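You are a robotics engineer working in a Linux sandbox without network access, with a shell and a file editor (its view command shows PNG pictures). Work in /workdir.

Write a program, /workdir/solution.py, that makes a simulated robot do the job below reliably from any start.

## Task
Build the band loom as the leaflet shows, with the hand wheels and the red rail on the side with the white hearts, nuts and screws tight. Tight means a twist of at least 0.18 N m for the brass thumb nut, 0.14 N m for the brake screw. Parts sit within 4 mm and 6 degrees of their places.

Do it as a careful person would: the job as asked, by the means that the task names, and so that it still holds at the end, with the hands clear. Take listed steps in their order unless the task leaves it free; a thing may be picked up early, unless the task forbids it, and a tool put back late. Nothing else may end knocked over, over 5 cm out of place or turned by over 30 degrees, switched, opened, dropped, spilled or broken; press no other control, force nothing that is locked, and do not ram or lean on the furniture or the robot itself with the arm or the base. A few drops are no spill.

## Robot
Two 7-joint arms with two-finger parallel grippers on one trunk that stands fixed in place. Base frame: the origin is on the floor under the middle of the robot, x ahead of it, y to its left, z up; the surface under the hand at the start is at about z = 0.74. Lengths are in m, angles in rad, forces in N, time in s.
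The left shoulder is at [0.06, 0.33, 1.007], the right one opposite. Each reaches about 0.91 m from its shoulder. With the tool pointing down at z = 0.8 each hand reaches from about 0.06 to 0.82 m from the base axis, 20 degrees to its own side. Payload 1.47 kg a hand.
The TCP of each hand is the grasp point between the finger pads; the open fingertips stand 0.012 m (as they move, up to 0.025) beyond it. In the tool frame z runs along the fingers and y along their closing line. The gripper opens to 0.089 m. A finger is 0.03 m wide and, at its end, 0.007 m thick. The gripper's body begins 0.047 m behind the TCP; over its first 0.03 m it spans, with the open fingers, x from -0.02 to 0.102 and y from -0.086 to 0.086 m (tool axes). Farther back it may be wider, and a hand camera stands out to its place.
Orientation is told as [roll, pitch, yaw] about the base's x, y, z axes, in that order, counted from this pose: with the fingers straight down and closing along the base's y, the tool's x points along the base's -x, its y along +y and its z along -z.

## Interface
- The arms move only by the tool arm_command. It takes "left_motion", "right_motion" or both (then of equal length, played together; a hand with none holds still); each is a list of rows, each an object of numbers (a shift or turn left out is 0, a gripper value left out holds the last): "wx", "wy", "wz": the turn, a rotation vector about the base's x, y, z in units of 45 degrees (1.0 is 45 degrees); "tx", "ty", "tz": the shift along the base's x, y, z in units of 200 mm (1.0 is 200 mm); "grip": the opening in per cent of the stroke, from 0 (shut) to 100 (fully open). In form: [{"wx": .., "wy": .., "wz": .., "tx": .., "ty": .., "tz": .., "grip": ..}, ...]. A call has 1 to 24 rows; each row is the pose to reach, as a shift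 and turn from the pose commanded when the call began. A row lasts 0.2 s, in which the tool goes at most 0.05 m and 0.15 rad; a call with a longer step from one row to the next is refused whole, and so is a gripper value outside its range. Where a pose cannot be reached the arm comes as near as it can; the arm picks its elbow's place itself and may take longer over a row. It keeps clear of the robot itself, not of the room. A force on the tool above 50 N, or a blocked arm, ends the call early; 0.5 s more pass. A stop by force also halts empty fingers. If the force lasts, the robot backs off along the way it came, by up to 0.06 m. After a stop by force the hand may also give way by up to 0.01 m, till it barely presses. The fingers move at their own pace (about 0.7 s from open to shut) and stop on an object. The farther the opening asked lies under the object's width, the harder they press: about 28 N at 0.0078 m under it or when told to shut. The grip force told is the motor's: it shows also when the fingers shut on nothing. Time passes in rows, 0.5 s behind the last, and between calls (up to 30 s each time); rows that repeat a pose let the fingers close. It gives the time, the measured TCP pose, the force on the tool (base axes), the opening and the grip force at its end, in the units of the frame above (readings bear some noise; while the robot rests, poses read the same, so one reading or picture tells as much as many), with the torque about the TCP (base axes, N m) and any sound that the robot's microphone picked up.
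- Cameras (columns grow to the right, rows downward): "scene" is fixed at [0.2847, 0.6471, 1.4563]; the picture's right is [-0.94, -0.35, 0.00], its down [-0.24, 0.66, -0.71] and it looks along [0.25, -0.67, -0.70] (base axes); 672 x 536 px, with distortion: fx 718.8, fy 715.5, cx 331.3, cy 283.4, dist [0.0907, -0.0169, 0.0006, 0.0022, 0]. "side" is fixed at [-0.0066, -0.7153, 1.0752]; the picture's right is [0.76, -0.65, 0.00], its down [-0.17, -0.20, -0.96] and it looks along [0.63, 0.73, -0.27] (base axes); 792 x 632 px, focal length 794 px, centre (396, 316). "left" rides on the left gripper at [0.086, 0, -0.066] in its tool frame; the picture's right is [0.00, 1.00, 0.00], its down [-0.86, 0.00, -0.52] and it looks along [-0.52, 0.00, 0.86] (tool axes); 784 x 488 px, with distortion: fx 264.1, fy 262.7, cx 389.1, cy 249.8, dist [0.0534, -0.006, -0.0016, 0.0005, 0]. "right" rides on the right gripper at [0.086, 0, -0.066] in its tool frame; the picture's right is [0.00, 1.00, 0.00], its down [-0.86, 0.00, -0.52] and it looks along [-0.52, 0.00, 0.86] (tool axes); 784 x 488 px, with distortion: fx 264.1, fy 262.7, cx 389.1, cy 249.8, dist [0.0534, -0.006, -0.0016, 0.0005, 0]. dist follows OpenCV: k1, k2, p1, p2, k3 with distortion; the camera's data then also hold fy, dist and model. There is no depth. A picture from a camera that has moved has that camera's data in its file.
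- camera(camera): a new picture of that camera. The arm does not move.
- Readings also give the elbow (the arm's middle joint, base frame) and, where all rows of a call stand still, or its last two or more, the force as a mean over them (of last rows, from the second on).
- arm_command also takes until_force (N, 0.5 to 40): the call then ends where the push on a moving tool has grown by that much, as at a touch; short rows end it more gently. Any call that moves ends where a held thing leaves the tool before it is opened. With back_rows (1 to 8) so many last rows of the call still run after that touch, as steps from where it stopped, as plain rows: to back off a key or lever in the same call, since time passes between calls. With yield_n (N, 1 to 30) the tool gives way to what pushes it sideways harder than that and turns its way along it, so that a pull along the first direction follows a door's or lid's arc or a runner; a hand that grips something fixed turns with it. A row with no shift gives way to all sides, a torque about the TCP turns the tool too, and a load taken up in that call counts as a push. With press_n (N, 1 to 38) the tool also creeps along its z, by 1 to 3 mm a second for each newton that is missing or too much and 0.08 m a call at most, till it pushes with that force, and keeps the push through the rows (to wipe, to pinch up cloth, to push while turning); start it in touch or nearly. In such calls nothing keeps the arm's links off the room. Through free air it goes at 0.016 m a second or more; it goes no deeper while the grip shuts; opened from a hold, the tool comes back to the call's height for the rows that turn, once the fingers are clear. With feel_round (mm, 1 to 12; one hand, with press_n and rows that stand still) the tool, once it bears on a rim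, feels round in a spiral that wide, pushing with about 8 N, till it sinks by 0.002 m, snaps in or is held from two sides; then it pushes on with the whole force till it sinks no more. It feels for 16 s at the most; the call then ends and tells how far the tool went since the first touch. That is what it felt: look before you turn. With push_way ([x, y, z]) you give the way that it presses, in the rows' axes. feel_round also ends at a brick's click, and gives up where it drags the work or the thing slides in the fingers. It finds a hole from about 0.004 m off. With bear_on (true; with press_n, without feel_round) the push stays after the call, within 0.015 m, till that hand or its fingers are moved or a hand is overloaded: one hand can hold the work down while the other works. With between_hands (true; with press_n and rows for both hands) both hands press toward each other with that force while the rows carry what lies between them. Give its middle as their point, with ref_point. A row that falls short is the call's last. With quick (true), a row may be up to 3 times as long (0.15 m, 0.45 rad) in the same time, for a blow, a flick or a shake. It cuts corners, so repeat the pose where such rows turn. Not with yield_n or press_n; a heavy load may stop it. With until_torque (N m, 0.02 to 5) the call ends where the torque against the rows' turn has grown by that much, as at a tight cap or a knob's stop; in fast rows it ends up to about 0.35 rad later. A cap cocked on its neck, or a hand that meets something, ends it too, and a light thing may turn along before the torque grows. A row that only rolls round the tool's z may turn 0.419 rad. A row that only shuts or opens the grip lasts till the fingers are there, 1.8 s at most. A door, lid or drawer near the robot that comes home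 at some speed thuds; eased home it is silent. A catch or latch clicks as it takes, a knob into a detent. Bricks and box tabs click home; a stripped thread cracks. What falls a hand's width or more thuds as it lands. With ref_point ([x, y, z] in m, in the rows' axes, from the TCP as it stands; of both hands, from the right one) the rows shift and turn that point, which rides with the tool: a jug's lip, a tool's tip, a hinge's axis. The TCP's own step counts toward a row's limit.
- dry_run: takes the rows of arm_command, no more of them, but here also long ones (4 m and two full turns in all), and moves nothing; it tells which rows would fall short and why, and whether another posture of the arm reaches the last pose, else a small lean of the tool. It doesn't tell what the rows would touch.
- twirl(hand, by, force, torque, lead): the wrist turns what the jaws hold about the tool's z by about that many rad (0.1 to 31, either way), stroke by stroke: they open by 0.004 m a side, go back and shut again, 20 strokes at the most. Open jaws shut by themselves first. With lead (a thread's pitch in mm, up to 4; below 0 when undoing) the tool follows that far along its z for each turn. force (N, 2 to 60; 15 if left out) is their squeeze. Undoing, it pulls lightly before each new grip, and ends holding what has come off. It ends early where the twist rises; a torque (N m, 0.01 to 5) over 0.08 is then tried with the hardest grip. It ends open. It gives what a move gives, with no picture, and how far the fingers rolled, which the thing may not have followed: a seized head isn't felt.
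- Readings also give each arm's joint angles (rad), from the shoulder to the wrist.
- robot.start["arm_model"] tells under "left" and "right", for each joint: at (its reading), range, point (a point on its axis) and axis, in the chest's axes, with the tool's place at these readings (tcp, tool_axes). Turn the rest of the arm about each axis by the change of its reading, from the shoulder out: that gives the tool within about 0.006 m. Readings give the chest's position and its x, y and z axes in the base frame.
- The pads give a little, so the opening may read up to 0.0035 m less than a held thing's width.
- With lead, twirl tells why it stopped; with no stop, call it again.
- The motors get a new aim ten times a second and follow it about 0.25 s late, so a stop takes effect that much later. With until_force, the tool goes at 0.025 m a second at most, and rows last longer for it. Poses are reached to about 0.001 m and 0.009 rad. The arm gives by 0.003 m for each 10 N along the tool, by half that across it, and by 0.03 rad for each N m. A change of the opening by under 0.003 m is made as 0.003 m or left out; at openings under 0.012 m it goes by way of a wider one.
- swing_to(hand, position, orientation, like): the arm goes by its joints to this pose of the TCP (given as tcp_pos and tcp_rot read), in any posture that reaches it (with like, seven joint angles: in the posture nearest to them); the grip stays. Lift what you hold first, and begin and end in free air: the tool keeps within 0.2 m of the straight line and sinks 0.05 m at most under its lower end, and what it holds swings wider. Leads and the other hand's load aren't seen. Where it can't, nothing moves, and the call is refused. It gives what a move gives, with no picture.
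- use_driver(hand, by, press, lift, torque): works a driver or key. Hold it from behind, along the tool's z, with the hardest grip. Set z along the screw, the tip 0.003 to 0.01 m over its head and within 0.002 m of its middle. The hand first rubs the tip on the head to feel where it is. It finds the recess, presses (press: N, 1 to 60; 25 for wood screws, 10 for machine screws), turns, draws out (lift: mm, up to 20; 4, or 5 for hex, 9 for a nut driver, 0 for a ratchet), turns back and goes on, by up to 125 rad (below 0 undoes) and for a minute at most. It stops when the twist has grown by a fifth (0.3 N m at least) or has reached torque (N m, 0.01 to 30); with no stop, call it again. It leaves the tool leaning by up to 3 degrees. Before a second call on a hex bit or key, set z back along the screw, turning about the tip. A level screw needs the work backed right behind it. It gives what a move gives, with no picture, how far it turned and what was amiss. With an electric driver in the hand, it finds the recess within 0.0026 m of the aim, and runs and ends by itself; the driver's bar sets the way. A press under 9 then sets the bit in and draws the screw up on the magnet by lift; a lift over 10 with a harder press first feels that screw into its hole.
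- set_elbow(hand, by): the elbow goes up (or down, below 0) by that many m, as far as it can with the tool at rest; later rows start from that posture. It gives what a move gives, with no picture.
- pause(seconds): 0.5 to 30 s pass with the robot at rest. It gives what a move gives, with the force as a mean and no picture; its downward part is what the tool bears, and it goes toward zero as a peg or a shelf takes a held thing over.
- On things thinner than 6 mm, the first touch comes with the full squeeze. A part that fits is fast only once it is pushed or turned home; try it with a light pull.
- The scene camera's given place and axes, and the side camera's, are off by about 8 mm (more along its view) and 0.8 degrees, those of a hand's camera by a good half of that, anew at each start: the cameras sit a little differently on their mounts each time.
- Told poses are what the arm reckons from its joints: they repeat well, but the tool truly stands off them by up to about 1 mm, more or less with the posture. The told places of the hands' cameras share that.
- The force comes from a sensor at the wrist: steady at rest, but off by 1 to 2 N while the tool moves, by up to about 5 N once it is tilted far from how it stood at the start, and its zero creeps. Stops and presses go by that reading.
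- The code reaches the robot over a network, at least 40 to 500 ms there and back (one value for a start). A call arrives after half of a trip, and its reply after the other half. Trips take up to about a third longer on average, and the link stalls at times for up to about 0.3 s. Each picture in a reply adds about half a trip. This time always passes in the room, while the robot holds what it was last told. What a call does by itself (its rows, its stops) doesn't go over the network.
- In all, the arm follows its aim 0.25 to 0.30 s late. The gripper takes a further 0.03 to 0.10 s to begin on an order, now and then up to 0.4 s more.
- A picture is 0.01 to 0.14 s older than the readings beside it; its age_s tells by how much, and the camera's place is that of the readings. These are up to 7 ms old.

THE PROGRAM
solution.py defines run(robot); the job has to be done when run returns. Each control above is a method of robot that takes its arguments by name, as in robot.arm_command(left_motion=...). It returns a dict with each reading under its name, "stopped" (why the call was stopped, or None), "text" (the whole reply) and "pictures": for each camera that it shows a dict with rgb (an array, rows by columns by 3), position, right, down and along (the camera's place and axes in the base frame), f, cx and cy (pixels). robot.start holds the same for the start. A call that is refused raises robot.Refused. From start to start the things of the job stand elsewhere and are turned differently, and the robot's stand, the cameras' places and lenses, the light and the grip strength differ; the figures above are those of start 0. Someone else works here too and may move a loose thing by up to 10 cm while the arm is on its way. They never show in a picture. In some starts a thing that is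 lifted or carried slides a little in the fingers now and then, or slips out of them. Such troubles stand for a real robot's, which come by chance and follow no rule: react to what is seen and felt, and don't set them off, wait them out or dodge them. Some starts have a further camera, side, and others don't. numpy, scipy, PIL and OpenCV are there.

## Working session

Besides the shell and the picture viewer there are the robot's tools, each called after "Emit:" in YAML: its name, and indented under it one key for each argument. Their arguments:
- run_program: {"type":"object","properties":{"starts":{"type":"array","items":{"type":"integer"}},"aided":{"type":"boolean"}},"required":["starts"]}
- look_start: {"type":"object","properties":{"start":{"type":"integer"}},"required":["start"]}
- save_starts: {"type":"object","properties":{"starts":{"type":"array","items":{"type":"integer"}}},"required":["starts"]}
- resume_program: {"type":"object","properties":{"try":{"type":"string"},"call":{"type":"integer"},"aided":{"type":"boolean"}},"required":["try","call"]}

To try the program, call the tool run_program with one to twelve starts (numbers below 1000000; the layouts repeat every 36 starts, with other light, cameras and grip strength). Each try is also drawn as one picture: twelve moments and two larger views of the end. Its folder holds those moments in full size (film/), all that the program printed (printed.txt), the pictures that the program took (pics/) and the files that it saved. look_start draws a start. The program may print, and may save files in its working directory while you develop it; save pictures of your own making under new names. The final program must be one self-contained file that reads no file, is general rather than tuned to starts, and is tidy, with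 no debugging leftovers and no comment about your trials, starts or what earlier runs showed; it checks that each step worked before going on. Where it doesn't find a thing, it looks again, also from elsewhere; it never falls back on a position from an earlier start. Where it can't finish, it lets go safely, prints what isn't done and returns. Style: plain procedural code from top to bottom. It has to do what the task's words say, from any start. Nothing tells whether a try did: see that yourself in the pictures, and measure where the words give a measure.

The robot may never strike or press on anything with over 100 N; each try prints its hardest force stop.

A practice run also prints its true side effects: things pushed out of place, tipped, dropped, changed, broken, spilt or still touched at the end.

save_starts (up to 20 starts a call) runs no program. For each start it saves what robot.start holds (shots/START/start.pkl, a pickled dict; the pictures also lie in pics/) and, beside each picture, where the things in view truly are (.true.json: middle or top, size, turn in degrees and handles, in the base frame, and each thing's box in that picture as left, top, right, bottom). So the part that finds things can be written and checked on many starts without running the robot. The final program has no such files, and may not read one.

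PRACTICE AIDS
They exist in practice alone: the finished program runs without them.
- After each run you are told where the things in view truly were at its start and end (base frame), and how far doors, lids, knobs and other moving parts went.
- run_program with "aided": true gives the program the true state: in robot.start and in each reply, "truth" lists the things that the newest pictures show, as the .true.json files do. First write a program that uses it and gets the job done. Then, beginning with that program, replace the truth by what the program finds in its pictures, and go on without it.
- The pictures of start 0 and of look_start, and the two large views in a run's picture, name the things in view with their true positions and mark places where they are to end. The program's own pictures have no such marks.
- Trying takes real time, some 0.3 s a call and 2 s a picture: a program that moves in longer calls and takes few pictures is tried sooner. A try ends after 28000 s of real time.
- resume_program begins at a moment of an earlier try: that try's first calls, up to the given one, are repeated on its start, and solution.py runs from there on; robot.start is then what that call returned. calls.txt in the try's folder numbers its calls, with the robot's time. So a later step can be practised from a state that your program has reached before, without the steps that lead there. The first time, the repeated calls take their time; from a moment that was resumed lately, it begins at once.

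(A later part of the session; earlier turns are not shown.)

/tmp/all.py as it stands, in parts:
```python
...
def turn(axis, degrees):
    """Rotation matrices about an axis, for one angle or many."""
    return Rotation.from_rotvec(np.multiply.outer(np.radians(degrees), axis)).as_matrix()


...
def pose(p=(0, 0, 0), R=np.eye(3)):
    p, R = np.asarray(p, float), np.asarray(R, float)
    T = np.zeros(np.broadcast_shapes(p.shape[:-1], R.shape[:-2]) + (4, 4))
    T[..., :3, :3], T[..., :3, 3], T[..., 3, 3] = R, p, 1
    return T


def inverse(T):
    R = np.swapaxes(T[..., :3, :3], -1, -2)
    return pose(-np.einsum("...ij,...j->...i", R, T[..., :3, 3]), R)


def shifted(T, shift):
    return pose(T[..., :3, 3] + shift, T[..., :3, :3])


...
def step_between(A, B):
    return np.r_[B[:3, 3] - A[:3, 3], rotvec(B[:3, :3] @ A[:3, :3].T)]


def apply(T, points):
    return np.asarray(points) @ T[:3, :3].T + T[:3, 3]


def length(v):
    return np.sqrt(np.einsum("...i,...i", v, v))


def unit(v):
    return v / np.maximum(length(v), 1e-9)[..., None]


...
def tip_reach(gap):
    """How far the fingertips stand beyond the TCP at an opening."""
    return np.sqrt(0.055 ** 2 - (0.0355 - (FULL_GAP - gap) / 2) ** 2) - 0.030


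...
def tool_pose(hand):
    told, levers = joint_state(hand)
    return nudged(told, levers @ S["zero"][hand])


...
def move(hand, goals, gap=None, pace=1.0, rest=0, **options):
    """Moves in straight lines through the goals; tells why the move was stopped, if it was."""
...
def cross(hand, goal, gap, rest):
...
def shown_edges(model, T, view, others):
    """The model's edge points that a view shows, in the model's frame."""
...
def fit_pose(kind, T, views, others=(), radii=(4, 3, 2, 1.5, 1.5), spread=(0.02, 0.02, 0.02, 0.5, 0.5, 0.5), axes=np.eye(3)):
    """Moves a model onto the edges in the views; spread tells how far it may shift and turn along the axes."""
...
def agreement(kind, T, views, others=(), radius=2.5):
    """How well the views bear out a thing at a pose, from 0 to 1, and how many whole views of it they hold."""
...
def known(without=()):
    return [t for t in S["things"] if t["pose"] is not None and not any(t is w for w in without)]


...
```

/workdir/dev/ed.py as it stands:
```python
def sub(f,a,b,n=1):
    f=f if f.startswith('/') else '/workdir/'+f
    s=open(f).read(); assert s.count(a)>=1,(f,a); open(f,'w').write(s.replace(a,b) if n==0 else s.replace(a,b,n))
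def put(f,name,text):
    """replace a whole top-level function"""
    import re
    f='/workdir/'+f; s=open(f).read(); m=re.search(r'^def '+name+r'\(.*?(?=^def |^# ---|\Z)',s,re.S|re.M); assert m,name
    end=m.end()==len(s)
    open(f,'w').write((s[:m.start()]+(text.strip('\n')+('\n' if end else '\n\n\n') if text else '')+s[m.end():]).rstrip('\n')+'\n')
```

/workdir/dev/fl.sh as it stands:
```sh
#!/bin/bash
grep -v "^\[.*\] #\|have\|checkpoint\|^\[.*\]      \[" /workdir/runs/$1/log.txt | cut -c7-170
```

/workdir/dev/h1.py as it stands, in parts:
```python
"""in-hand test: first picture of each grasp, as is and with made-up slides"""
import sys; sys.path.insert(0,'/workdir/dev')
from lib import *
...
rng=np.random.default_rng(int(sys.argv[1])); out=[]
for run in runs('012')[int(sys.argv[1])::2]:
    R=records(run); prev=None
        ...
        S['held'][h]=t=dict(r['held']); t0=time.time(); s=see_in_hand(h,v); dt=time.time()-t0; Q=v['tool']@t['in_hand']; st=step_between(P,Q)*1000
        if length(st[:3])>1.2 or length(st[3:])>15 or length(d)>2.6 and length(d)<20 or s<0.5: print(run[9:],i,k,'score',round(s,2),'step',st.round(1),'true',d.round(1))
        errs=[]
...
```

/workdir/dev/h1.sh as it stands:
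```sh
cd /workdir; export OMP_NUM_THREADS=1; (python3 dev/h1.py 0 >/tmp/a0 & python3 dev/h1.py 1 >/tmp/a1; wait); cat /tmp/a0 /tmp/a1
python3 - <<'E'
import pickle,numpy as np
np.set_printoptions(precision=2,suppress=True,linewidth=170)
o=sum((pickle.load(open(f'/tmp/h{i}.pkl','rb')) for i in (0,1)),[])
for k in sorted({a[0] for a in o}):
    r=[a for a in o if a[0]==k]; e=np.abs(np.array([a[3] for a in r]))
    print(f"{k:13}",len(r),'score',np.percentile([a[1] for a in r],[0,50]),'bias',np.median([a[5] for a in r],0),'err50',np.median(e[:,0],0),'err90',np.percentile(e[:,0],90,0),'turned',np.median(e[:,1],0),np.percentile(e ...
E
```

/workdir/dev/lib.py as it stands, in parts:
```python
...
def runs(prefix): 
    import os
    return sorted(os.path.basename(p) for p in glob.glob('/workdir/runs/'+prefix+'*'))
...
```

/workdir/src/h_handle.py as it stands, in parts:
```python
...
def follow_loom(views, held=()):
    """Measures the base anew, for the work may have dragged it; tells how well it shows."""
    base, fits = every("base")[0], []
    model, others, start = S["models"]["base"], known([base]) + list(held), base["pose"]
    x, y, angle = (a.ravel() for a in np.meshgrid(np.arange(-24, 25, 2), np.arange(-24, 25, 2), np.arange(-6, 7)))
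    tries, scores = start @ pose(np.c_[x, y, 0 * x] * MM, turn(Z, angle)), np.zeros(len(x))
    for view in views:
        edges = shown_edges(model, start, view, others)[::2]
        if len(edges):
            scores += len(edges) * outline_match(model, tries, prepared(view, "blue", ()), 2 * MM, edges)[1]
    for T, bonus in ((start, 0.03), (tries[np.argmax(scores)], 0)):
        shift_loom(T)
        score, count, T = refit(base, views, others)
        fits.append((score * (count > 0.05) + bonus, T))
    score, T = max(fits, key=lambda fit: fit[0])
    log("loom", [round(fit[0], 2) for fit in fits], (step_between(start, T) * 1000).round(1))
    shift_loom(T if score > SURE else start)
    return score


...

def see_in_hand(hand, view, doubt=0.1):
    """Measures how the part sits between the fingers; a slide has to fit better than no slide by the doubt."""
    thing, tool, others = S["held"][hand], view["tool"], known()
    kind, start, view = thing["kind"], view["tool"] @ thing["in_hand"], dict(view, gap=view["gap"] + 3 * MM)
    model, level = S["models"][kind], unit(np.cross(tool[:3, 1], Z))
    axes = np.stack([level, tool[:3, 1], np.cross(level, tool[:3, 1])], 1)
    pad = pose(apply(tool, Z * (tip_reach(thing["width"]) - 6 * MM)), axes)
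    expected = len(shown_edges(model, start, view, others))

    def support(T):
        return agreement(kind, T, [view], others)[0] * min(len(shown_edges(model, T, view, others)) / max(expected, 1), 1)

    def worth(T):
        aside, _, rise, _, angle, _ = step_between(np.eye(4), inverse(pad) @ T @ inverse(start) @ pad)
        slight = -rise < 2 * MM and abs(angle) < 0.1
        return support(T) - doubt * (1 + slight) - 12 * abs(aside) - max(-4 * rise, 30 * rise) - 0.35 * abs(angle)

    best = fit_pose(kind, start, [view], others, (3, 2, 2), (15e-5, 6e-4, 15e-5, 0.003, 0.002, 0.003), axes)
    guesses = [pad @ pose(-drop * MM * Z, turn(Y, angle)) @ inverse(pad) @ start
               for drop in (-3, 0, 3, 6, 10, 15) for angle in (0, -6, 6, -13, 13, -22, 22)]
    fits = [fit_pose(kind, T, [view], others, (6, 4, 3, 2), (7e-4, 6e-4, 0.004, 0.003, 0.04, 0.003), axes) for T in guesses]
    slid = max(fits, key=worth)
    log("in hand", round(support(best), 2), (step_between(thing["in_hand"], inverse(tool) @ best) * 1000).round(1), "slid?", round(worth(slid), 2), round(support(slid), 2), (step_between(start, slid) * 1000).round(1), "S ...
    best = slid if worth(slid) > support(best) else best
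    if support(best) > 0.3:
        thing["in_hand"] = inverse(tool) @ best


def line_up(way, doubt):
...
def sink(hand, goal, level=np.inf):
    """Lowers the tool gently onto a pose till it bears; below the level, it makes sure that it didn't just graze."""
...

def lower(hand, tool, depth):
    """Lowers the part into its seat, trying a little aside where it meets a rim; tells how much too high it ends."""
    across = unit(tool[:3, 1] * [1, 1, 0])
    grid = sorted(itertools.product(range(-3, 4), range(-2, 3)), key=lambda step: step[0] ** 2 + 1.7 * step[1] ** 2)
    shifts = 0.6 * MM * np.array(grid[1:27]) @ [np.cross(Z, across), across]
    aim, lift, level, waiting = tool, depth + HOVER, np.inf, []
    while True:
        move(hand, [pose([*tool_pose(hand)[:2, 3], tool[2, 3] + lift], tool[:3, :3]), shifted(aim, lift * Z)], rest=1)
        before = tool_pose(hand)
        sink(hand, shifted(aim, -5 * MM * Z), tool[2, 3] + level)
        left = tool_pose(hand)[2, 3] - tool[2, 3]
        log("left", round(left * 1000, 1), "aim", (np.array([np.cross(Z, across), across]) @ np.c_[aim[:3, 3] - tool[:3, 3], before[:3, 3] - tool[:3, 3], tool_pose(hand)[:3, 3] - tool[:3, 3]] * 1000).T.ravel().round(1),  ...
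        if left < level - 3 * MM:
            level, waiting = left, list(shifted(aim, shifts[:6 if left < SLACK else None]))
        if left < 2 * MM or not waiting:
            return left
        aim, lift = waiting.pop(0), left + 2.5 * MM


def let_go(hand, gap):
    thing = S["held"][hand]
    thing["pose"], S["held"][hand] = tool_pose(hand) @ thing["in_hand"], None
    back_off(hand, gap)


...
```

View /workdir/pics/a.png

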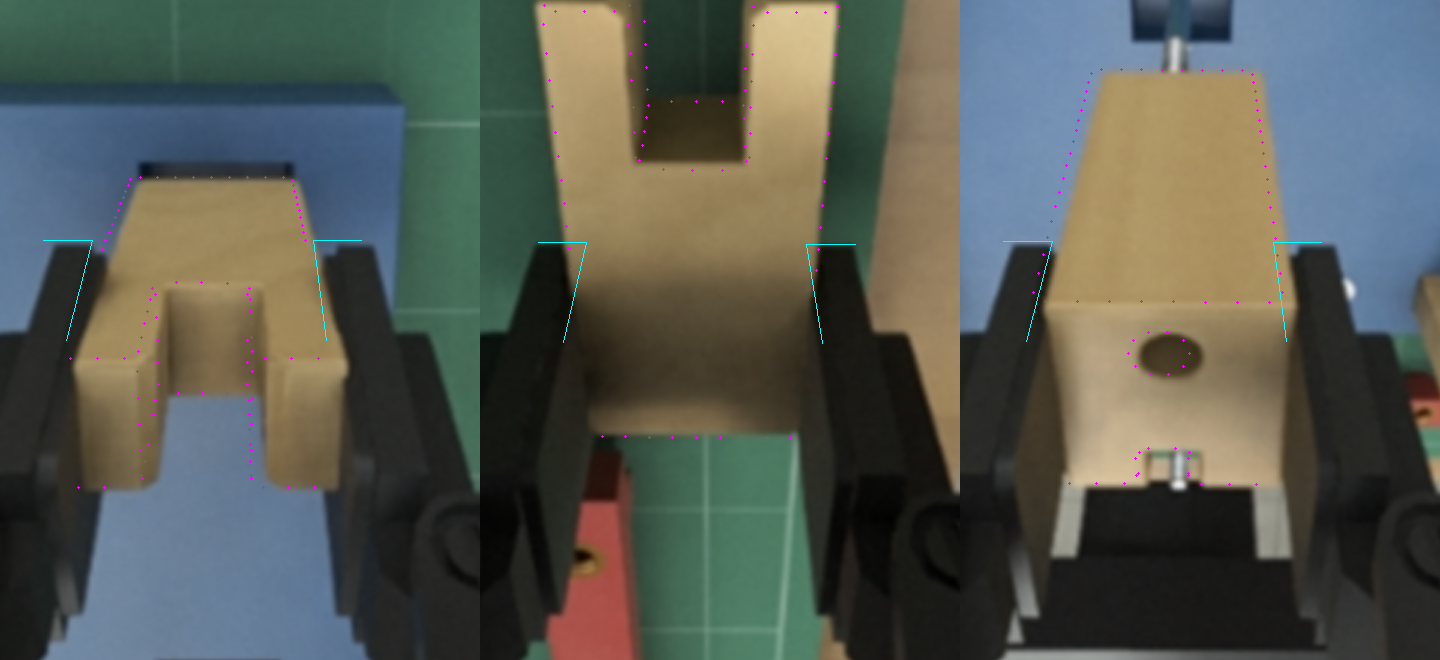

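```bash
cd /workdir; cat > /tmp/e6.py <<'E'
import sys; sys.path.insert(0,'/workdir/dev')
from ed import *
H='src/h_handle.py'
put(H,'see_in_hand','''
def see_in_hand(hand, view, doubt=0.1):
    """Measures how the part sits between the fingers; a slide has to fit better than no slide by the doubt."""
    thing, tool, others = S["held"][hand], view["tool"], known()
    kind, start, view = thing["kind"], view["tool"] @ thing["in_hand"], dict(view, gap=view["gap"] + 3 * MM)
    model, level = S["models"][kind], unit(np.cross(tool[:3, 1], Z))
    axes = np.stack([level, tool[:3, 1], np.cross(level, tool[:3, 1])], 1)
    pad = pose(apply(tool, Z * (tip_reach(thing["width"]) - 6 * MM)), axes)
    expected = len(shown_edges(model, start, view, others))

    def fit(shift, angle, spread, doubt):
        guess = pad @ pose(np.array(shift) * MM, turn(Y, angle)) @ inverse(pad) @ start
        T = fit_pose(kind, guess, [view], others, (5, 4, 3, 2), (7e-4, 1e-3, spread[0], 0.003, spread[1], 0.003), axes)
        aside, across, rise, _, angle, _ = step_between(np.eye(4), inverse(pad) @ T @ inverse(start) @ pad)
        shown = min(len(shown_edges(model, T, view, others)) / max(expected, 1), 1)
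        cost = doubt * (2 if -rise < 2 * MM and abs(angle) < 0.1 else 1) + 15 * abs(aside) + max(-4 * rise, 30 * rise)
        return agreement(kind, T, [view], others)[0] * shown - cost - 0.35 * abs(angle), across / MM, T

    fits = [fit((aside, across, 0), 0, (15e-5, 0.002), 0) for aside in (-1.5, 0, 1.5) for across in (-1.5, 0, 1.5)]
    across = max(fits, key=lambda fit: fit[0])[1]
    fits += [fit((0, across, -drop), angle, (0.004, 0.04), doubt)
             for drop in (-3, 0, 3, 6, 10, 15) for angle in (0, -6, 6, -13, 13, -22, 22)]
    worth, _, T = max(fits, key=lambda fit: fit[0])
    log("in hand", *[f"{f[0]:.2f} {(step_between(np.eye(4), inverse(pad) @ f[2] @ inverse(start) @ pad) * 1000)[[0, 1, 2, 4]].round(1)}" for f in (max(fits[:9], key=lambda fit: fit[0]), max(fits[9:], key=lambda fit: fit[0]))], "SLID" * bool(worth > max(f[0] for f in fits[:9])))
    if worth > 0.22:
        thing["in_hand"] = inverse(tool) @ T
    return worth
''')
put(H,'lower','''
def lower(hand, tool, depth):
    """Lowers the part into its seat; tells how much too high it ends.

    Where it meets a rim, it is lifted a little and tried at the likeliest place that has not failed yet.
    """
    across = unit(tool[:3, 1] * [1, 1, 0])
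    grid = np.array(list(itertools.product(np.arange(-18, 19), np.arange(-12, 13)))) * 0.15
    prior, shifts = np.exp(-length(grid / [1.0, 0.7])), MM * grid @ [np.cross(Z, across), across]
    aim, lift, level, tries = tool, depth + HOVER, np.inf, 0
    while True:
        move(hand, [pose([*tool_pose(hand)[:2, 3], tool[2, 3] + lift], tool[:3, :3]), shifted(aim, lift * Z)], rest=1)
        sink(hand, shifted(aim, -5 * MM * Z), tool[2, 3] + level)
        here = tool_pose(hand)[:3, 3]
        left, tries = here[2] - tool[2, 3], tries - 1
        log("left", round(left * 1000, 1), "aim, at", (np.array([np.cross(Z, across), across]) @ np.c_[aim[:3, 3] - tool[:3, 3], here - tool[:3, 3]] * 1000).T.ravel().round(1), S["reading"][hand + "_contact_force"])
        if left < level - 3 * MM:
            level, aims, chances, tries = left, shifted(aim, shifts), prior, 6 if left < SLACK else 28
        if left < 2 * MM or not tries:
            return left
        chances = chances * (1 - 0.9 * np.exp(-(length(aims[:, :2, 3] - here[:2]) / (0.55 * MM)) ** 2))
        chances = chances * (1 - 0.4 * np.exp(-(length(aims[:, :2, 3] - aim[:2, 3]) / (0.55 * MM)) ** 2))
        aim, lift = aims[np.argmax(chances)], left + 2.5 * MM
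''')
sub(H,'''[round(fit[0], 2) for fit in fits], (step_between(start, T) * 1000).round(1))''','''np.round([fit[0] for fit in fits], 2), (step_between(start, T) * 1000)[[0, 1, 5]].round(1))''')
s=open('/workdir/dev/h1.py').read()
s=s.replace("for run in runs('012')[int(sys.argv[1])::2]:","for run in (runs(sys.argv[2]) if len(sys.argv)>2 else runs('012')+runs('014'))[int(sys.argv[1])::2]:")
s=s.replace("if length(st[:3])>1.2 or length(st[3:])>15 or length(d)>2.6 and length(d)<20 or s<0.5:","if abs(st[2])>1 or length(st[3:])>15 or abs(d[2])>2.2 and length(d)<20 or s<0.4 or length(st[:2]-d[:2])>2 and length(d)<20 and 'beam' not in k:")
open('/workdir/dev/h1.py','w').write(s)
sub('dev/h1.sh','dev/h1.py 0 >','dev/h1.py 0 $1 >'); sub('dev/h1.sh','dev/h1.py 1 >','dev/h1.py 1 $1 >')
E
python3 /tmp/e6.py; bash dev/h1.sh 2>&1 | cut -c1-170
python3 - <<'E'
import numpy as np,itertools
L=lambda v:np.linalg.norm(v,axis=-1)
rng=np.random.default_rng(0)
grid=np.array(list(itertools.product(np.arange(-18,19),np.arange(-12,13))))*.15; prior=np.exp(-L(grid/[1,.7]))
for r in (.45,.55,.7):
  for sd in ((.7,.45),(1.3,.7)):
    N=[]
    for t in range(1500):
        h=rng.normal(0,sd); ch=prior; aim=np.zeros(2)
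        for n in range(1,30):
            here=aim+rng.normal(0,.35,2)
            if (np.abs(here-h)<.38).all(): break
            ch=ch*(1-.9*np.exp(-(L(grid-here)/r)**2))*(1-.4*np.exp(-(L(grid-aim)/r)**2)); aim=grid[ch.argmax()]
        else: n=99
        N.append(n)
    N=np.array(N); print(r,sd,np.median(N),np.percentile(N,80),(N>90).mean())
E
```

```text
36 33 notched post score 0.6 step [-1.7  0.6 -4.2  0.4  2.5  0.2] true [-1.4  0.3 -3.5]
38 74 notched post score 0.52 step [-0.1 -1.1 -1.6  1.4 54.4  0.2] true [ 0.8 -0.5 -1.8]
38 87 notched post score 0.49 step [-1.  -1.5 -3.7  2.2 -0.7 -0.2] true [-0.3 -0.6 -4. ]
41 90 notched post score 0.58 step [  0.1  -0.3  -2.1   6.1 -11.6   1.7] true [ 1.6  1.1 -2.1]
48 37 notched post score 0.68 step [ 0.4 -1.1 -0.   0.1  0.2 -0.2] true [ 0.2 -0.1 -2.4]
48 78 notched post score 0.5 step [ -0.6  -1.3  -4.1 -45.3  42.4  -0.2] true [-0.8 -0.8 -0.5]
66 226 screw score 0.41 step [-1.2  0.   0.1 -0.  -0.1  0. ] true [-0.4 -2.2 -0.7]
73 58 cloth beam score 0.44 step [-0.1 -0.9 -0.  -0.   0.7  0.4] true [-2.7  1.4  3.3]
39 114 notched post score 0.58 step [-0.8  0.5  0.1  1.  -0.3  0.4] true [-0.   1.  -4.3]
39 125 notched post score 0.58 step [ 0.5 -1.3  0.   0.   0.5  0.9] true [-0.7  1.1  1.7]
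39 135 notched post score 0.57 step [   1.    -1.6   -3.3 -191.     4.1    0.3] true [-0.7 -4.  -5.1]
52 78 notched post score 0.54 step [-1.2 -0.9 -0.  -0.   0.3  0.7] true [-0.4  0.6 -3.9]
57 28 notched post score 0.71 step [0.4 1.7 0.  0.3 0.  0.1] true [ 1.1 -0.4  1.3]
blue rail     5 score [0.61 0.75] bias [-0.29  0.31 -0.07] err50 [0.59 0.62 1.61] err90 [0.91 1.   2.05] turned [0.84 0.68 0.29] [ 6.06  9.35 14.42] s 0.5
cloth beam    8 score [0.44 0.59] bias [-0.01 -0.05 -0.14] err50 [0.58 0.98 0.95] err90 [1.65 2.6  1.44] turned [0.52 1.27 1.57] [1.25 5.16 2.9 ] s 0.5
grooved post  27 score [0.45 0.73] bias [-0.3   0.28 -0.03] err50 [0.3  0.4  0.32] err90 [1.12 1.38 1.05] turned [0.45 0.54 0.47] [2.18 1.38 1.8 ] s 0.4
notched post  74 score [0.48 0.64] bias [-0.28  0.24 -0.02] err50 [0.34 0.56 0.82] err90 [1.67 4.15 2.14] turned [0.51 0.63 0.96] [3.62 3.23 4.77] s 0.4
nut           11 score [0.52 0.6 ] bias [-1.14 -0.06 -0.03] err50 [0.84 0.31 2.74] err90 [1.39 0.91 4.08] turned [1.52 1.25 3.11] [2.19 2.51 7.91] s 0.5
red rail      5 score [0.51 0.61] bias [ 0.08  0.01 -0.12] err50 [0.12 1.03 0.67] err90 [0.28 2.41 1.23] turned [0.18 1.11 0.2 ] [ 1.14 10.32  5.75] s 0.5
screw         8 score [0.41 0.6 ] bias [-0.38  0.65 -0.17] err50 [0.61 0.68 1.87] err90 [2.04 3.19 5.11] turned [2.33 1.48 5.34] [ 5.09  4.01 10.25] s 0.5
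warp beam     7 score [0.64 0.72] bias [-0.27 -0.11 -0.2 ] err50 [0.2  0.38 0.3 ] err90 [0.41 3.54 0.62] turned [0.77 0.69 0.31] [ 4.07  8.6  13.11] s 0.6
washer        10 score [0.5 0.6] bias [-1.44  0.22 -0.04] err50 [0.64 0.79 1.87] err90 [1.69 2.15 2.41] turned [1.27 1.06 2.93] [2.03 1.72 5.09] s 0.4
0.45 (0.7, 0.45) 5.0 14.0 0.10266666666666667
0.45 (1.3, 0.7) 12.0 99.0 0.23466666666666666
0.55 (0.7, 0.45) 5.0 23.0 0.15933333333333333
0.55 (1.3, 0.7) 12.0 99.0 0.258
0.7 (0.7, 0.45) 7.0 99.0 0.26266666666666666
0.7 (1.3, 0.7) 14.0 99.0 0.32133333333333336
```

```bash
cd /workdir; python3 - <<'E'
import numpy as np,itertools,cv2
L=lambda v:np.sqrt((v*v).sum(-1))
rng=np.random.default_rng(0)
grid=np.stack(np.meshgrid(np.arange(-16,17),np.arange(-12,13)),2)*.2
for r,k,ps in ((.45,.9,.7),(.6,.9,.7),(.6,.8,.7),(.6,.9,1),(.75,.85,.7)):
  prior=np.exp(-L(grid/[ps,ps*.7])); out=[]
  for w in (.4,.65):
   for sd in ((.6,.45),(1.3,.7)):
    N=[]
    for t in range(400):
        h=rng.normal(0,sd); ch=prior; aim=np.zeros(2)
        for n in range(1,33):
            here=aim+rng.normal(0,.35,2)
            if (np.abs(here-h)<w).all(): break
            ch=ch*(1-k*np.exp(-(L(grid-here)/r)**4)); aim=grid.reshape(-1,2)[cv2.GaussianBlur(ch,(0,0),2).argmax()]
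        else: n=40
        N.append(n)
    N=np.array(N); out.append(f"{N.mean():.1f}/{(N>35).mean():.2f}")
  print(r,k,ps,*out)
E
```

```text
0.45 0.9 0.7 6.3/0.01 14.2/0.14 2.4/0.00 10.3/0.08
0.6 0.9 0.7 8.1/0.06 14.7/0.17 2.5/0.00 7.9/0.04
0.6 0.8 0.7 6.7/0.03 14.9/0.15 2.5/0.00 7.9/0.04
0.6 0.9 1 8.3/0.09 15.2/0.19 2.3/0.00 7.3/0.03
0.75 0.85 0.7 10.1/0.12 16.5/0.23 2.5/0.00 6.7/0.03
```

```bash
cd /workdir; cat > /tmp/e7.py <<'E'
import sys; sys.path.insert(0,'/workdir/dev')
from ed import *
H='src/h_handle.py'
sub(H,'''    grid = np.array(list(itertools.product(np.arange(-18, 19), np.arange(-12, 13)))) * 0.15
    prior, shifts = np.exp(-length(grid / [1.0, 0.7])), MM * grid @ [np.cross(Z, across), across]
''','''    grid = np.stack(np.meshgrid(np.arange(-16, 17), np.arange(-12, 13)), 2) * 0.2
    prior, shifts = np.exp(-length(grid / [0.8, 0.6])), MM * grid @ [np.cross(Z, across), across]
''')
sub(H,'6 if left < SLACK else 28','6 if left < SLACK else 32')
sub(H,'''        chances = chances * (1 - 0.9 * np.exp(-(length(aims[:, :2, 3] - here[:2]) / (0.55 * MM)) ** 2))
        chances = chances * (1 - 0.4 * np.exp(-(length(aims[:, :2, 3] - aim[:2, 3]) / (0.55 * MM)) ** 2))
        aim, lift = aims[np.argmax(chances)], left + 2.5 * MM
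''','''        chances = chances * (1 - 0.85 * np.exp(-(length(aims[..., :2, 3] - here[:2]) / (0.55 * MM)) ** 4))
        aim, lift = aims.reshape(-1, 4, 4)[np.argmax(cv2.GaussianBlur(chances, (0, 0), 2))], left + 2.5 * MM
''')
E
python3 /tmp/e7.py; cat > dev/undef.py <<'E'
"""names used but never defined in the joined source"""
import ast,glob,builtins,sys
src=open(sys.argv[1]).read() if len(sys.argv)>1 else ''.join(open(f).read() for f in sorted(glob.glob('/workdir/src/*.py')))
t=ast.parse(src); top=set(dir(builtins))
def stores(n):
    s=set()
    for m in ast.walk(n):
        if isinstance(m,ast.Name) and isinstance(m.ctx,ast.Store): s.add(m.id)
        elif isinstance(m,ast.arg): s.add(m.arg)
        elif isinstance(m,(ast.FunctionDef,ast.ClassDef)): s.add(m.name)
        elif isinstance(m,ast.alias): s.add(m.asname or m.name)
        elif isinstance(m,ast.ExceptHandler) and m.name: s.add(m.name)
    return s
for n in t.body: top|={n.name} if isinstance(n,(ast.FunctionDef,ast.ClassDef)) else stores(n)
used=set()
for n in t.body:
    L={m.id for m in ast.walk(n) if isinstance(m,ast.Name) and isinstance(m.ctx,ast.Load)}; used|=L
    u=L-top-stores(n)-{'log','desc','checkpoint','say'}
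    if u: print('undefined',getattr(n,'name',''),u)
    if isinstance(n,ast.FunctionDef):
        un=stores(n)-L-{n.name,'_'}
        if un: print('unused local',n.name,un)
print('unused',top-set(dir(builtins))-used)
E
python3 dev/undef.py; cat solution.py
```

```text
unused {'run'}
import sys; sys.path.insert(0,'/workdir/dev')
import lib,rec
def run(robot): rec.guarded(lib.run,robot)
```

Emit:
run_program:
  starts: [72,73,75,77]
  aided: true

```text
start 72: the program ran to its end; ended at 1656 s after 495 calls; force stops 0; side effects: none; picture: runs/016_start72/film.png
truly, at the start (base frame, m): notched post middle [0.694, 0.022, 0.774], turned 49.0 degrees; notched post middle [0.54, 0.27, 0.782], turned -97.0 degrees; notched post middle [0.654, 0.354, 0.782], turned 150.0 degrees; notched post middle [0.657, 0.195, 0.782], turned 167.0 degrees; grooved post middle [0.524, 0.328, 0.782], turned -136.0 degrees; wooden washer middle [0.428, 0.187, 0.752], turned 14.0 degrees; grooved post middle [0.722, 0.253, 0.774], turned -70.0 degrees; wooden washer middle [0.487, 0.274, 0.752], turned 171.0 degrees; warp beam middle [0.512, -0.245, 0.77], turned -90.0 degrees; cloth beam middle [0.512, -0.315, 0.77], turned -90.0 degrees; brake rail middle [0.365, -0.02, 0.757], turned -90.0 degrees; plain rail middle [0.631, 0.026, 0.757], turned -94.0 degrees; rigid heddle middle [0.56, -0.405, 0.796], turned -90.0 degrees; brass thumb nut middle [0.317, -0.005, 0.755], turned -24.0 degrees; brass thumb nut middle [0.348, 0.255, 0.755], turned 123.0 degrees; brake screw middle [0.389, -0.33, 0.761], turned -70.0 degrees
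truly, at the end (base frame, m): notched post middle [0.442, 0.092, 0.79], turned 90.0 degrees; notched post middle [0.577, 0.092, 0.79], turned 89.0 degrees; notched post middle [0.441, -0.128, 0.79], turned 90.0 degrees; notched post middle [0.577, -0.128, 0.79], turned 90.0 degrees; grooved post middle [0.45, -0.018, 0.79], turned 90.0 degrees; wooden washer middle [0.441, -0.017, 0.84], turned 44.0 degrees; grooved post middle [0.568, -0.018, 0.79], turned -90.0 degrees; wooden washer middle [0.577, -0.019, 0.84], turned 92.0 degrees; warp beam middle [0.502, 0.092, 0.81], turned -90.0 degrees; cloth beam middle [0.501, -0.128, 0.81], turned -90.0 degrees; brake rail middle [0.441, -0.017, 0.827], turned -90.0 degrees; plain rail middle [0.577, -0.018, 0.827], turned -90.0 degrees; rigid heddle middle [0.51, -0.018, 0.817], turned -90.0 degrees; brass thumb nut middle [0.441, -0.017, 0.851], turned -22.0 degrees; brass thumb nut middle [0.577, -0.018, 0.851], turned 87.0 degrees; brake screw middle [0.441, 0.093, 0.832], turned 110.0 degrees
The loom is built.

start 73: the program ran to its end; ended at 1738 s after 519 calls; force stops 0; side effects: none; picture: runs/016_start73/film.png
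truly, at the start (base frame, m): notched post middle [0.61, 0.188, 0.782], turned -108.0 degrees; notched post middle [0.586, 0.303, 0.782], turned 127.0 degrees; notched post middle [0.831, 0.22, 0.774], turned 104.0 degrees; notched post middle [0.78, 0.261, 0.749], turned 101.0 degrees; grooved post middle [0.531, 0.36, 0.782], turned 149.0 degrees; wooden washer middle [0.513, 0.176, 0.752], turned -76.0 degrees; grooved post middle [0.868, 0.296, 0.774], turned -49.0 degrees; wooden washer middle [0.51, 0.27, 0.752], turned -90.0 degrees; warp beam middle [0.562, -0.245, 0.77], turned -90.0 degrees; cloth beam middle [0.562, -0.315, 0.77], turned -90.0 degrees; brake rail middle [0.415, -0.02, 0.757], turned -90.0 degrees; plain rail middle [0.73, -0.238, 0.753], turned -85.0 degrees; rigid heddle middle [0.61, -0.405, 0.796], turned -90.0 degrees; brass thumb nut middle [0.425, 0.354, 0.755], turned -123.0 degrees; brass thumb nut middle [0.374, 0.197, 0.755], turned 167.0 degrees; brake screw middle [0.678, -0.365, 0.761], turned 163.0 degrees
truly, at the end (base frame, m): notched post middle [0.626, -0.132, 0.79], turned -90.0 degrees; notched post middle [0.49, -0.131, 0.79], turned 90.0 degrees; notched post middle [0.628, 0.088, 0.79], turned 90.0 degrees; notched post middle [0.492, 0.089, 0.79], turned 89.0 degrees; grooved post middle [0.618, -0.022, 0.79], turned -90.0 degrees; wooden washer middle [0.49, -0.02, 0.84], turned -48.0 degrees; grooved post middle [0.5, -0.02, 0.79], turned 90.0 degrees; wooden washer middle [0.627, -0.022, 0.84], turned -164.0 degrees; warp beam middle [0.552, 0.088, 0.81], turned -91.0 degrees; cloth beam middle [0.55, -0.131, 0.81], turned -91.0 degrees; brake rail middle [0.491, -0.02, 0.827], turned -91.0 degrees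; plain rail middle [0.626, -0.022, 0.827], turned -91.0 degrees; rigid heddle middle [0.558, -0.022, 0.817], turned -91.0 degrees; brass thumb nut middle [0.491, -0.021, 0.851], turned -175.0 degrees; brass thumb nut middle [0.627, -0.022, 0.851], turned 123.0 degrees; brake screw middle [0.49, -0.13, 0.832], turned -85.0 degrees
The loom is built.

start 75: the program ran to its end; ended at 2113 s after 692 calls; force stops 0; side effects: none; picture: runs/016_start75/film.png
truly, at the start (base frame, m): notched post middle [0.741, 0.234, 0.774], turned -90.0 degrees; notched post middle [0.64, 0.342, 0.782], turned -134.0 degrees; notched post middle [0.764, 0.324, 0.756], turned -6.0 degrees; notched post middle [0.867, 0.289, 0.774], turned -83.0 degrees; grooved post middle [0.581, 0.308, 0.782], turned 6.0 degrees; wooden washer middle [0.471, 0.447, 0.752], turned -106.0 degrees; grooved post middle [0.76, 0.168, 0.756], turned -165.0 degrees; wooden washer middle [0.518, 0.354, 0.752], turned -152.0 degrees; warp beam middle [0.562, -0.195, 0.77], turned -90.0 degrees; cloth beam middle [0.562, -0.265, 0.77], turned -90.0 degrees; brake rail middle [0.415, 0.03, 0.757], turned -90.0 degrees; plain rail middle [0.702, -0.062, 0.757], turned -92.0 degrees; rigid heddle middle [0.61, -0.355, 0.796], turned -90.0 degrees; brass thumb nut middle [0.441, 0.277, 0.755], turned -153.0 degrees; brass thumb nut middle [0.421, 0.216, 0.755], turned 161.0 degrees; brake screw middle [0.473, -0.313, 0.761], turned -108.0 degrees
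truly, at the end (base frame, m): notched post middle [0.628, -0.081, 0.79], turned -90.0 degrees; notched post middle [0.492, -0.081, 0.79], turned 90.0 degrees; notched post middle [0.491, 0.139, 0.79], turned -90.0 degrees; notched post middle [0.627, 0.139, 0.79], turned -90.0 degrees; grooved post middle [0.618, 0.029, 0.79], turned -90.0 degrees; wooden washer middle [0.627, 0.029, 0.84], turned 152.0 degrees; grooved post middle [0.5, 0.029, 0.79], turned 90.0 degrees; wooden washer middle [0.491, 0.029, 0.84], turned 126.0 degrees; warp beam middle [0.55, 0.139, 0.81], turned -90.0 degrees; cloth beam middle [0.552, -0.081, 0.81], turned -90.0 degrees; brake rail middle [0.492, 0.029, 0.827], turned -89.0 degrees; plain rail middle [0.627, 0.029, 0.827], turned -90.0 degrees; rigid heddle middle [0.559, 0.028, 0.817], turned -90.0 degrees; brass thumb nut middle [0.491, 0.029, 0.851], turned 176.0 degrees; brass thumb nut middle [0.627, 0.029, 0.851], turned 134.0 degrees; brake screw middle [0.491, 0.139, 0.832], turned 162.0 degrees
The loom is built.

start 77: the program ran to its end; ended at 1122 s after 472 calls; force stops 0; side effects: none; picture: runs/016_start77/film.png
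truly, at the start (base frame, m): notched post middle [0.857, 0.454, 0.774], turned -164.0 degrees; notched post middle [0.72, 0.444, 0.782], turned 81.0 degrees; notched post middle [0.802, 0.331, 0.782], turned 38.0 degrees; notched post middle [0.776, 0.377, 0.782], turned -147.0 degrees; grooved post middle [0.709, 0.526, 0.782], turned -2.0 degrees; wooden washer middle [0.529, 0.392, 0.752], turned 151.0 degrees; grooved post middle [0.703, 0.382, 0.782], turned 127.0 degrees; wooden washer middle [0.631, 0.47, 0.752], turned -40.0 degrees; warp beam middle [0.662, -0.095, 0.77], turned -90.0 degrees; cloth beam middle [0.662, -0.165, 0.77], turned -90.0 degrees; brake rail middle [0.515, 0.185, 0.757], turned 85.0 degrees; plain rail middle [0.809, -0.148, 0.757], turned -81.0 degrees; rigid heddle middle [0.71, -0.255, 0.796], turned -90.0 degrees; brass thumb nut middle [0.452, 0.181, 0.75], turned -21.0 degrees; brass thumb nut middle [0.517, 0.494, 0.755], turned 29.0 degrees; brake screw middle [0.565, -0.223, 0.761], turned -176.0 degrees
truly, at the end (base frame, m): notched post middle [0.593, 0.24, 0.79], turned 90.0 degrees; notched post middle [0.592, 0.02, 0.79], turned -90.0 degrees; notched post middle [0.729, 0.02, 0.79], turned 89.0 degrees; notched post middle [0.729, 0.24, 0.79], turned 90.0 degrees; grooved post middle [0.72, 0.13, 0.79], turned -90.0 degrees; wooden washer middle [0.529, 0.392, 0.752], turned 151.0 degrees; grooved post middle [0.602, 0.13, 0.79], turned 90.0 degrees; wooden washer middle [0.631, 0.47, 0.752], turned -40.0 degrees; warp beam middle [0.662, -0.095, 0.77], turned -90.0 degrees; cloth beam middle [0.662, -0.165, 0.77], turned -90.0 degrees; brake rail middle [0.515, 0.185, 0.757], turned 85.0 degrees; plain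 rail middle [0.809, -0.148, 0.757], turned -81.0 degrees; rigid heddle middle [0.71, -0.255, 0.796], turned -90.0 degrees; brass thumb nut middle [0.452, 0.181, 0.75], turned -23.0 degrees; brass thumb nut middle [0.517, 0.494, 0.755], turned 29.0 degrees; brake screw middle [0.565, -0.221, 0.761], turned 107.0 degrees
Giving up: no way to grip the grooved post was found
Not done: grooved post, warp beam, cloth beam, red rail, blue rail, washer, washer, nut, nut, screw, screw, heddle
```

```bash
cd /workdir; bash dev/fl.sh 016_start77 | grep -v "\] loom\|\] left" | sed -n '14,75p' | cut -c1-140
```

```text
 307] pick notched post 0.71 [ -0.2   0.1   0.   -0.1   0.1 -10.3] [856.8, 453.7, 774.4] yaw 15.4 tilt 0.0
 319] in hand 0.54 [0.6 0.3 0.  0.8] 0.51 [ 0.6  0.2 -2.7 71.4] 
 362] placed 0.79 [-0.3 -0.   0.   0.2  0.  -3.3]
 362] PLAN grooved post left 1.8 final
 370] pick grooved post 0.88 [ 0.5 -0.3 -0.   0.   0.1 -1.7] [709.6, 525.8, 782.5] yaw -2.0 tilt 0.0
 381] in hand 0.42 [ 1.  -1.1 -0.   0.3] 0.59 [ 1.1 -1.  -5.  27.2] SLID
 383] in hand 0.83 [ 0.2  0.4 -0.1 -0.1] 0.68 [ 0.5  0.5 -2.7 -1.4] 
 413] placed 0.91 [ 0.1  0.3 -0.   0.1  0.1  1.6]
 413] PLAN grooved post left 1.6 final
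 416] pick grooved post 0.87 [ 0.3 -0.1  0.  -0.1  0.1 -8.3] [703.7, 382.4, 782.7] yaw 126.9 tilt 0.0
 423] TROUBLE the grooved post slipped out of the fingers
 431] found again grooved post [657.9, 348.9, 765.1] yaw 125.9 tilt 90.0 0.71 False loose
 431] PLAN grooved post left 5.5 stop
 437] pick grooved post 0.73 [ 1.9  0.9  0.1  0.2 -0.2 -5.1] [659.7, 349.8, 765.1] yaw 125.6 tilt 90.0
 449] in hand 0.58 [ 2.7  0.   0.1 -0.2] 0.36 [  2.6   0.1   0.2 -11.7] 
 457] placed 0.76 [-0.6  0.3  0.  -0.3 -0.8 -8.1]
 457] PLAN grooved post left 1.6 final
 466] pick grooved post 0.75 [ 0.6 -0.9  0.  -0.2  0.4 17.9] [610.2, 354.7, 782.0] yaw -179.5 tilt 0.0
 476] in hand 0.69 [ 1.3 -0.9  0.   0.2] 0.48 [ 1.1 -0.9  0.2 -3.6] 
 522] placed 0.84 [ 0.1  0.1  0.  -0.1  0.2 -3.3]
 522] TROUBLE the grooved post needs a second look
 531]    round notched post 0.77 1.9 [ -0.5   0.6   0.    0.1   0.  -13.4]
 531]    round notched post 0.68 1.79 [-0.   0.3  0.  -0.2  0.  -6.6]
 531]    round notched post 0.72 2.41 [-0.3  0.2  0.   0.2  0.2  2.4]
 531]    round notched post 0.74 2.33 [-0.4 -0.3  0.   0.1  0.1 -5.4]
 531]    round grooved post 0.78 2.3 [-0.1  0.4  0.1  0.1 -0.3  3.1]
 694] TROUBLE the grooved post was not found
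 734]    round notched post 0.72 1.55 [  0.2   0.3  -0.   -0.5   0.2 -16.8]
 734]    round notched post 0.67 1.72 [-0.2 -0.2 -0.  -0.4  0.1 -5.5]
 734]    round notched post 0.72 1.62 [-0.   0.1 -0.   0.2 -0.   3.4]
 734]    round notched post 0.75 2.33 [-0.4 -0.2 -0.   0.6 -0.1 -1.7]
 734]    round grooved post 0.83 2.27 [ 0.1  0.3 -0.   0.3 -0.4  4.2]
 886] TROUBLE the grooved post was not found
 924]    round notched post 0.73 1.55 [ -0.1   0.7  -0.   -0.3   0.3 -17.5]
 924]    round notched post 0.67 1.73 [-0.1 -0.1  0.  -0.1 -0.2 -7.9]
 924]    round notched post 0.73 1.62 [-0.   0.3 -0.   0.3 -0.1 13.4]
 924]    round notched post 0.75 2.34 [-0.4 -0.4  0.   0.4  0.1 -1.5]
 924]    round grooved post 0.81 2.27 [ 0.1  0.4  0.   0.3 -0.4  1. ]
1115] found again grooved post [738.0, -315.7, 755.2] yaw 97.5 tilt 90.0 0.35 False loose
1115] TROUBLE no way to grip the grooved post was found
1115] TROUBLE no way to grip the grooved post was found
1115] TROUBLE no way to grip the grooved post was found
1115] TROUBLE no way to grip the grooved post was found
1115] TROUBLE no way to grip the grooved post was found
1115] TROUBLE no way to grip the grooved post was found
1122] END
```

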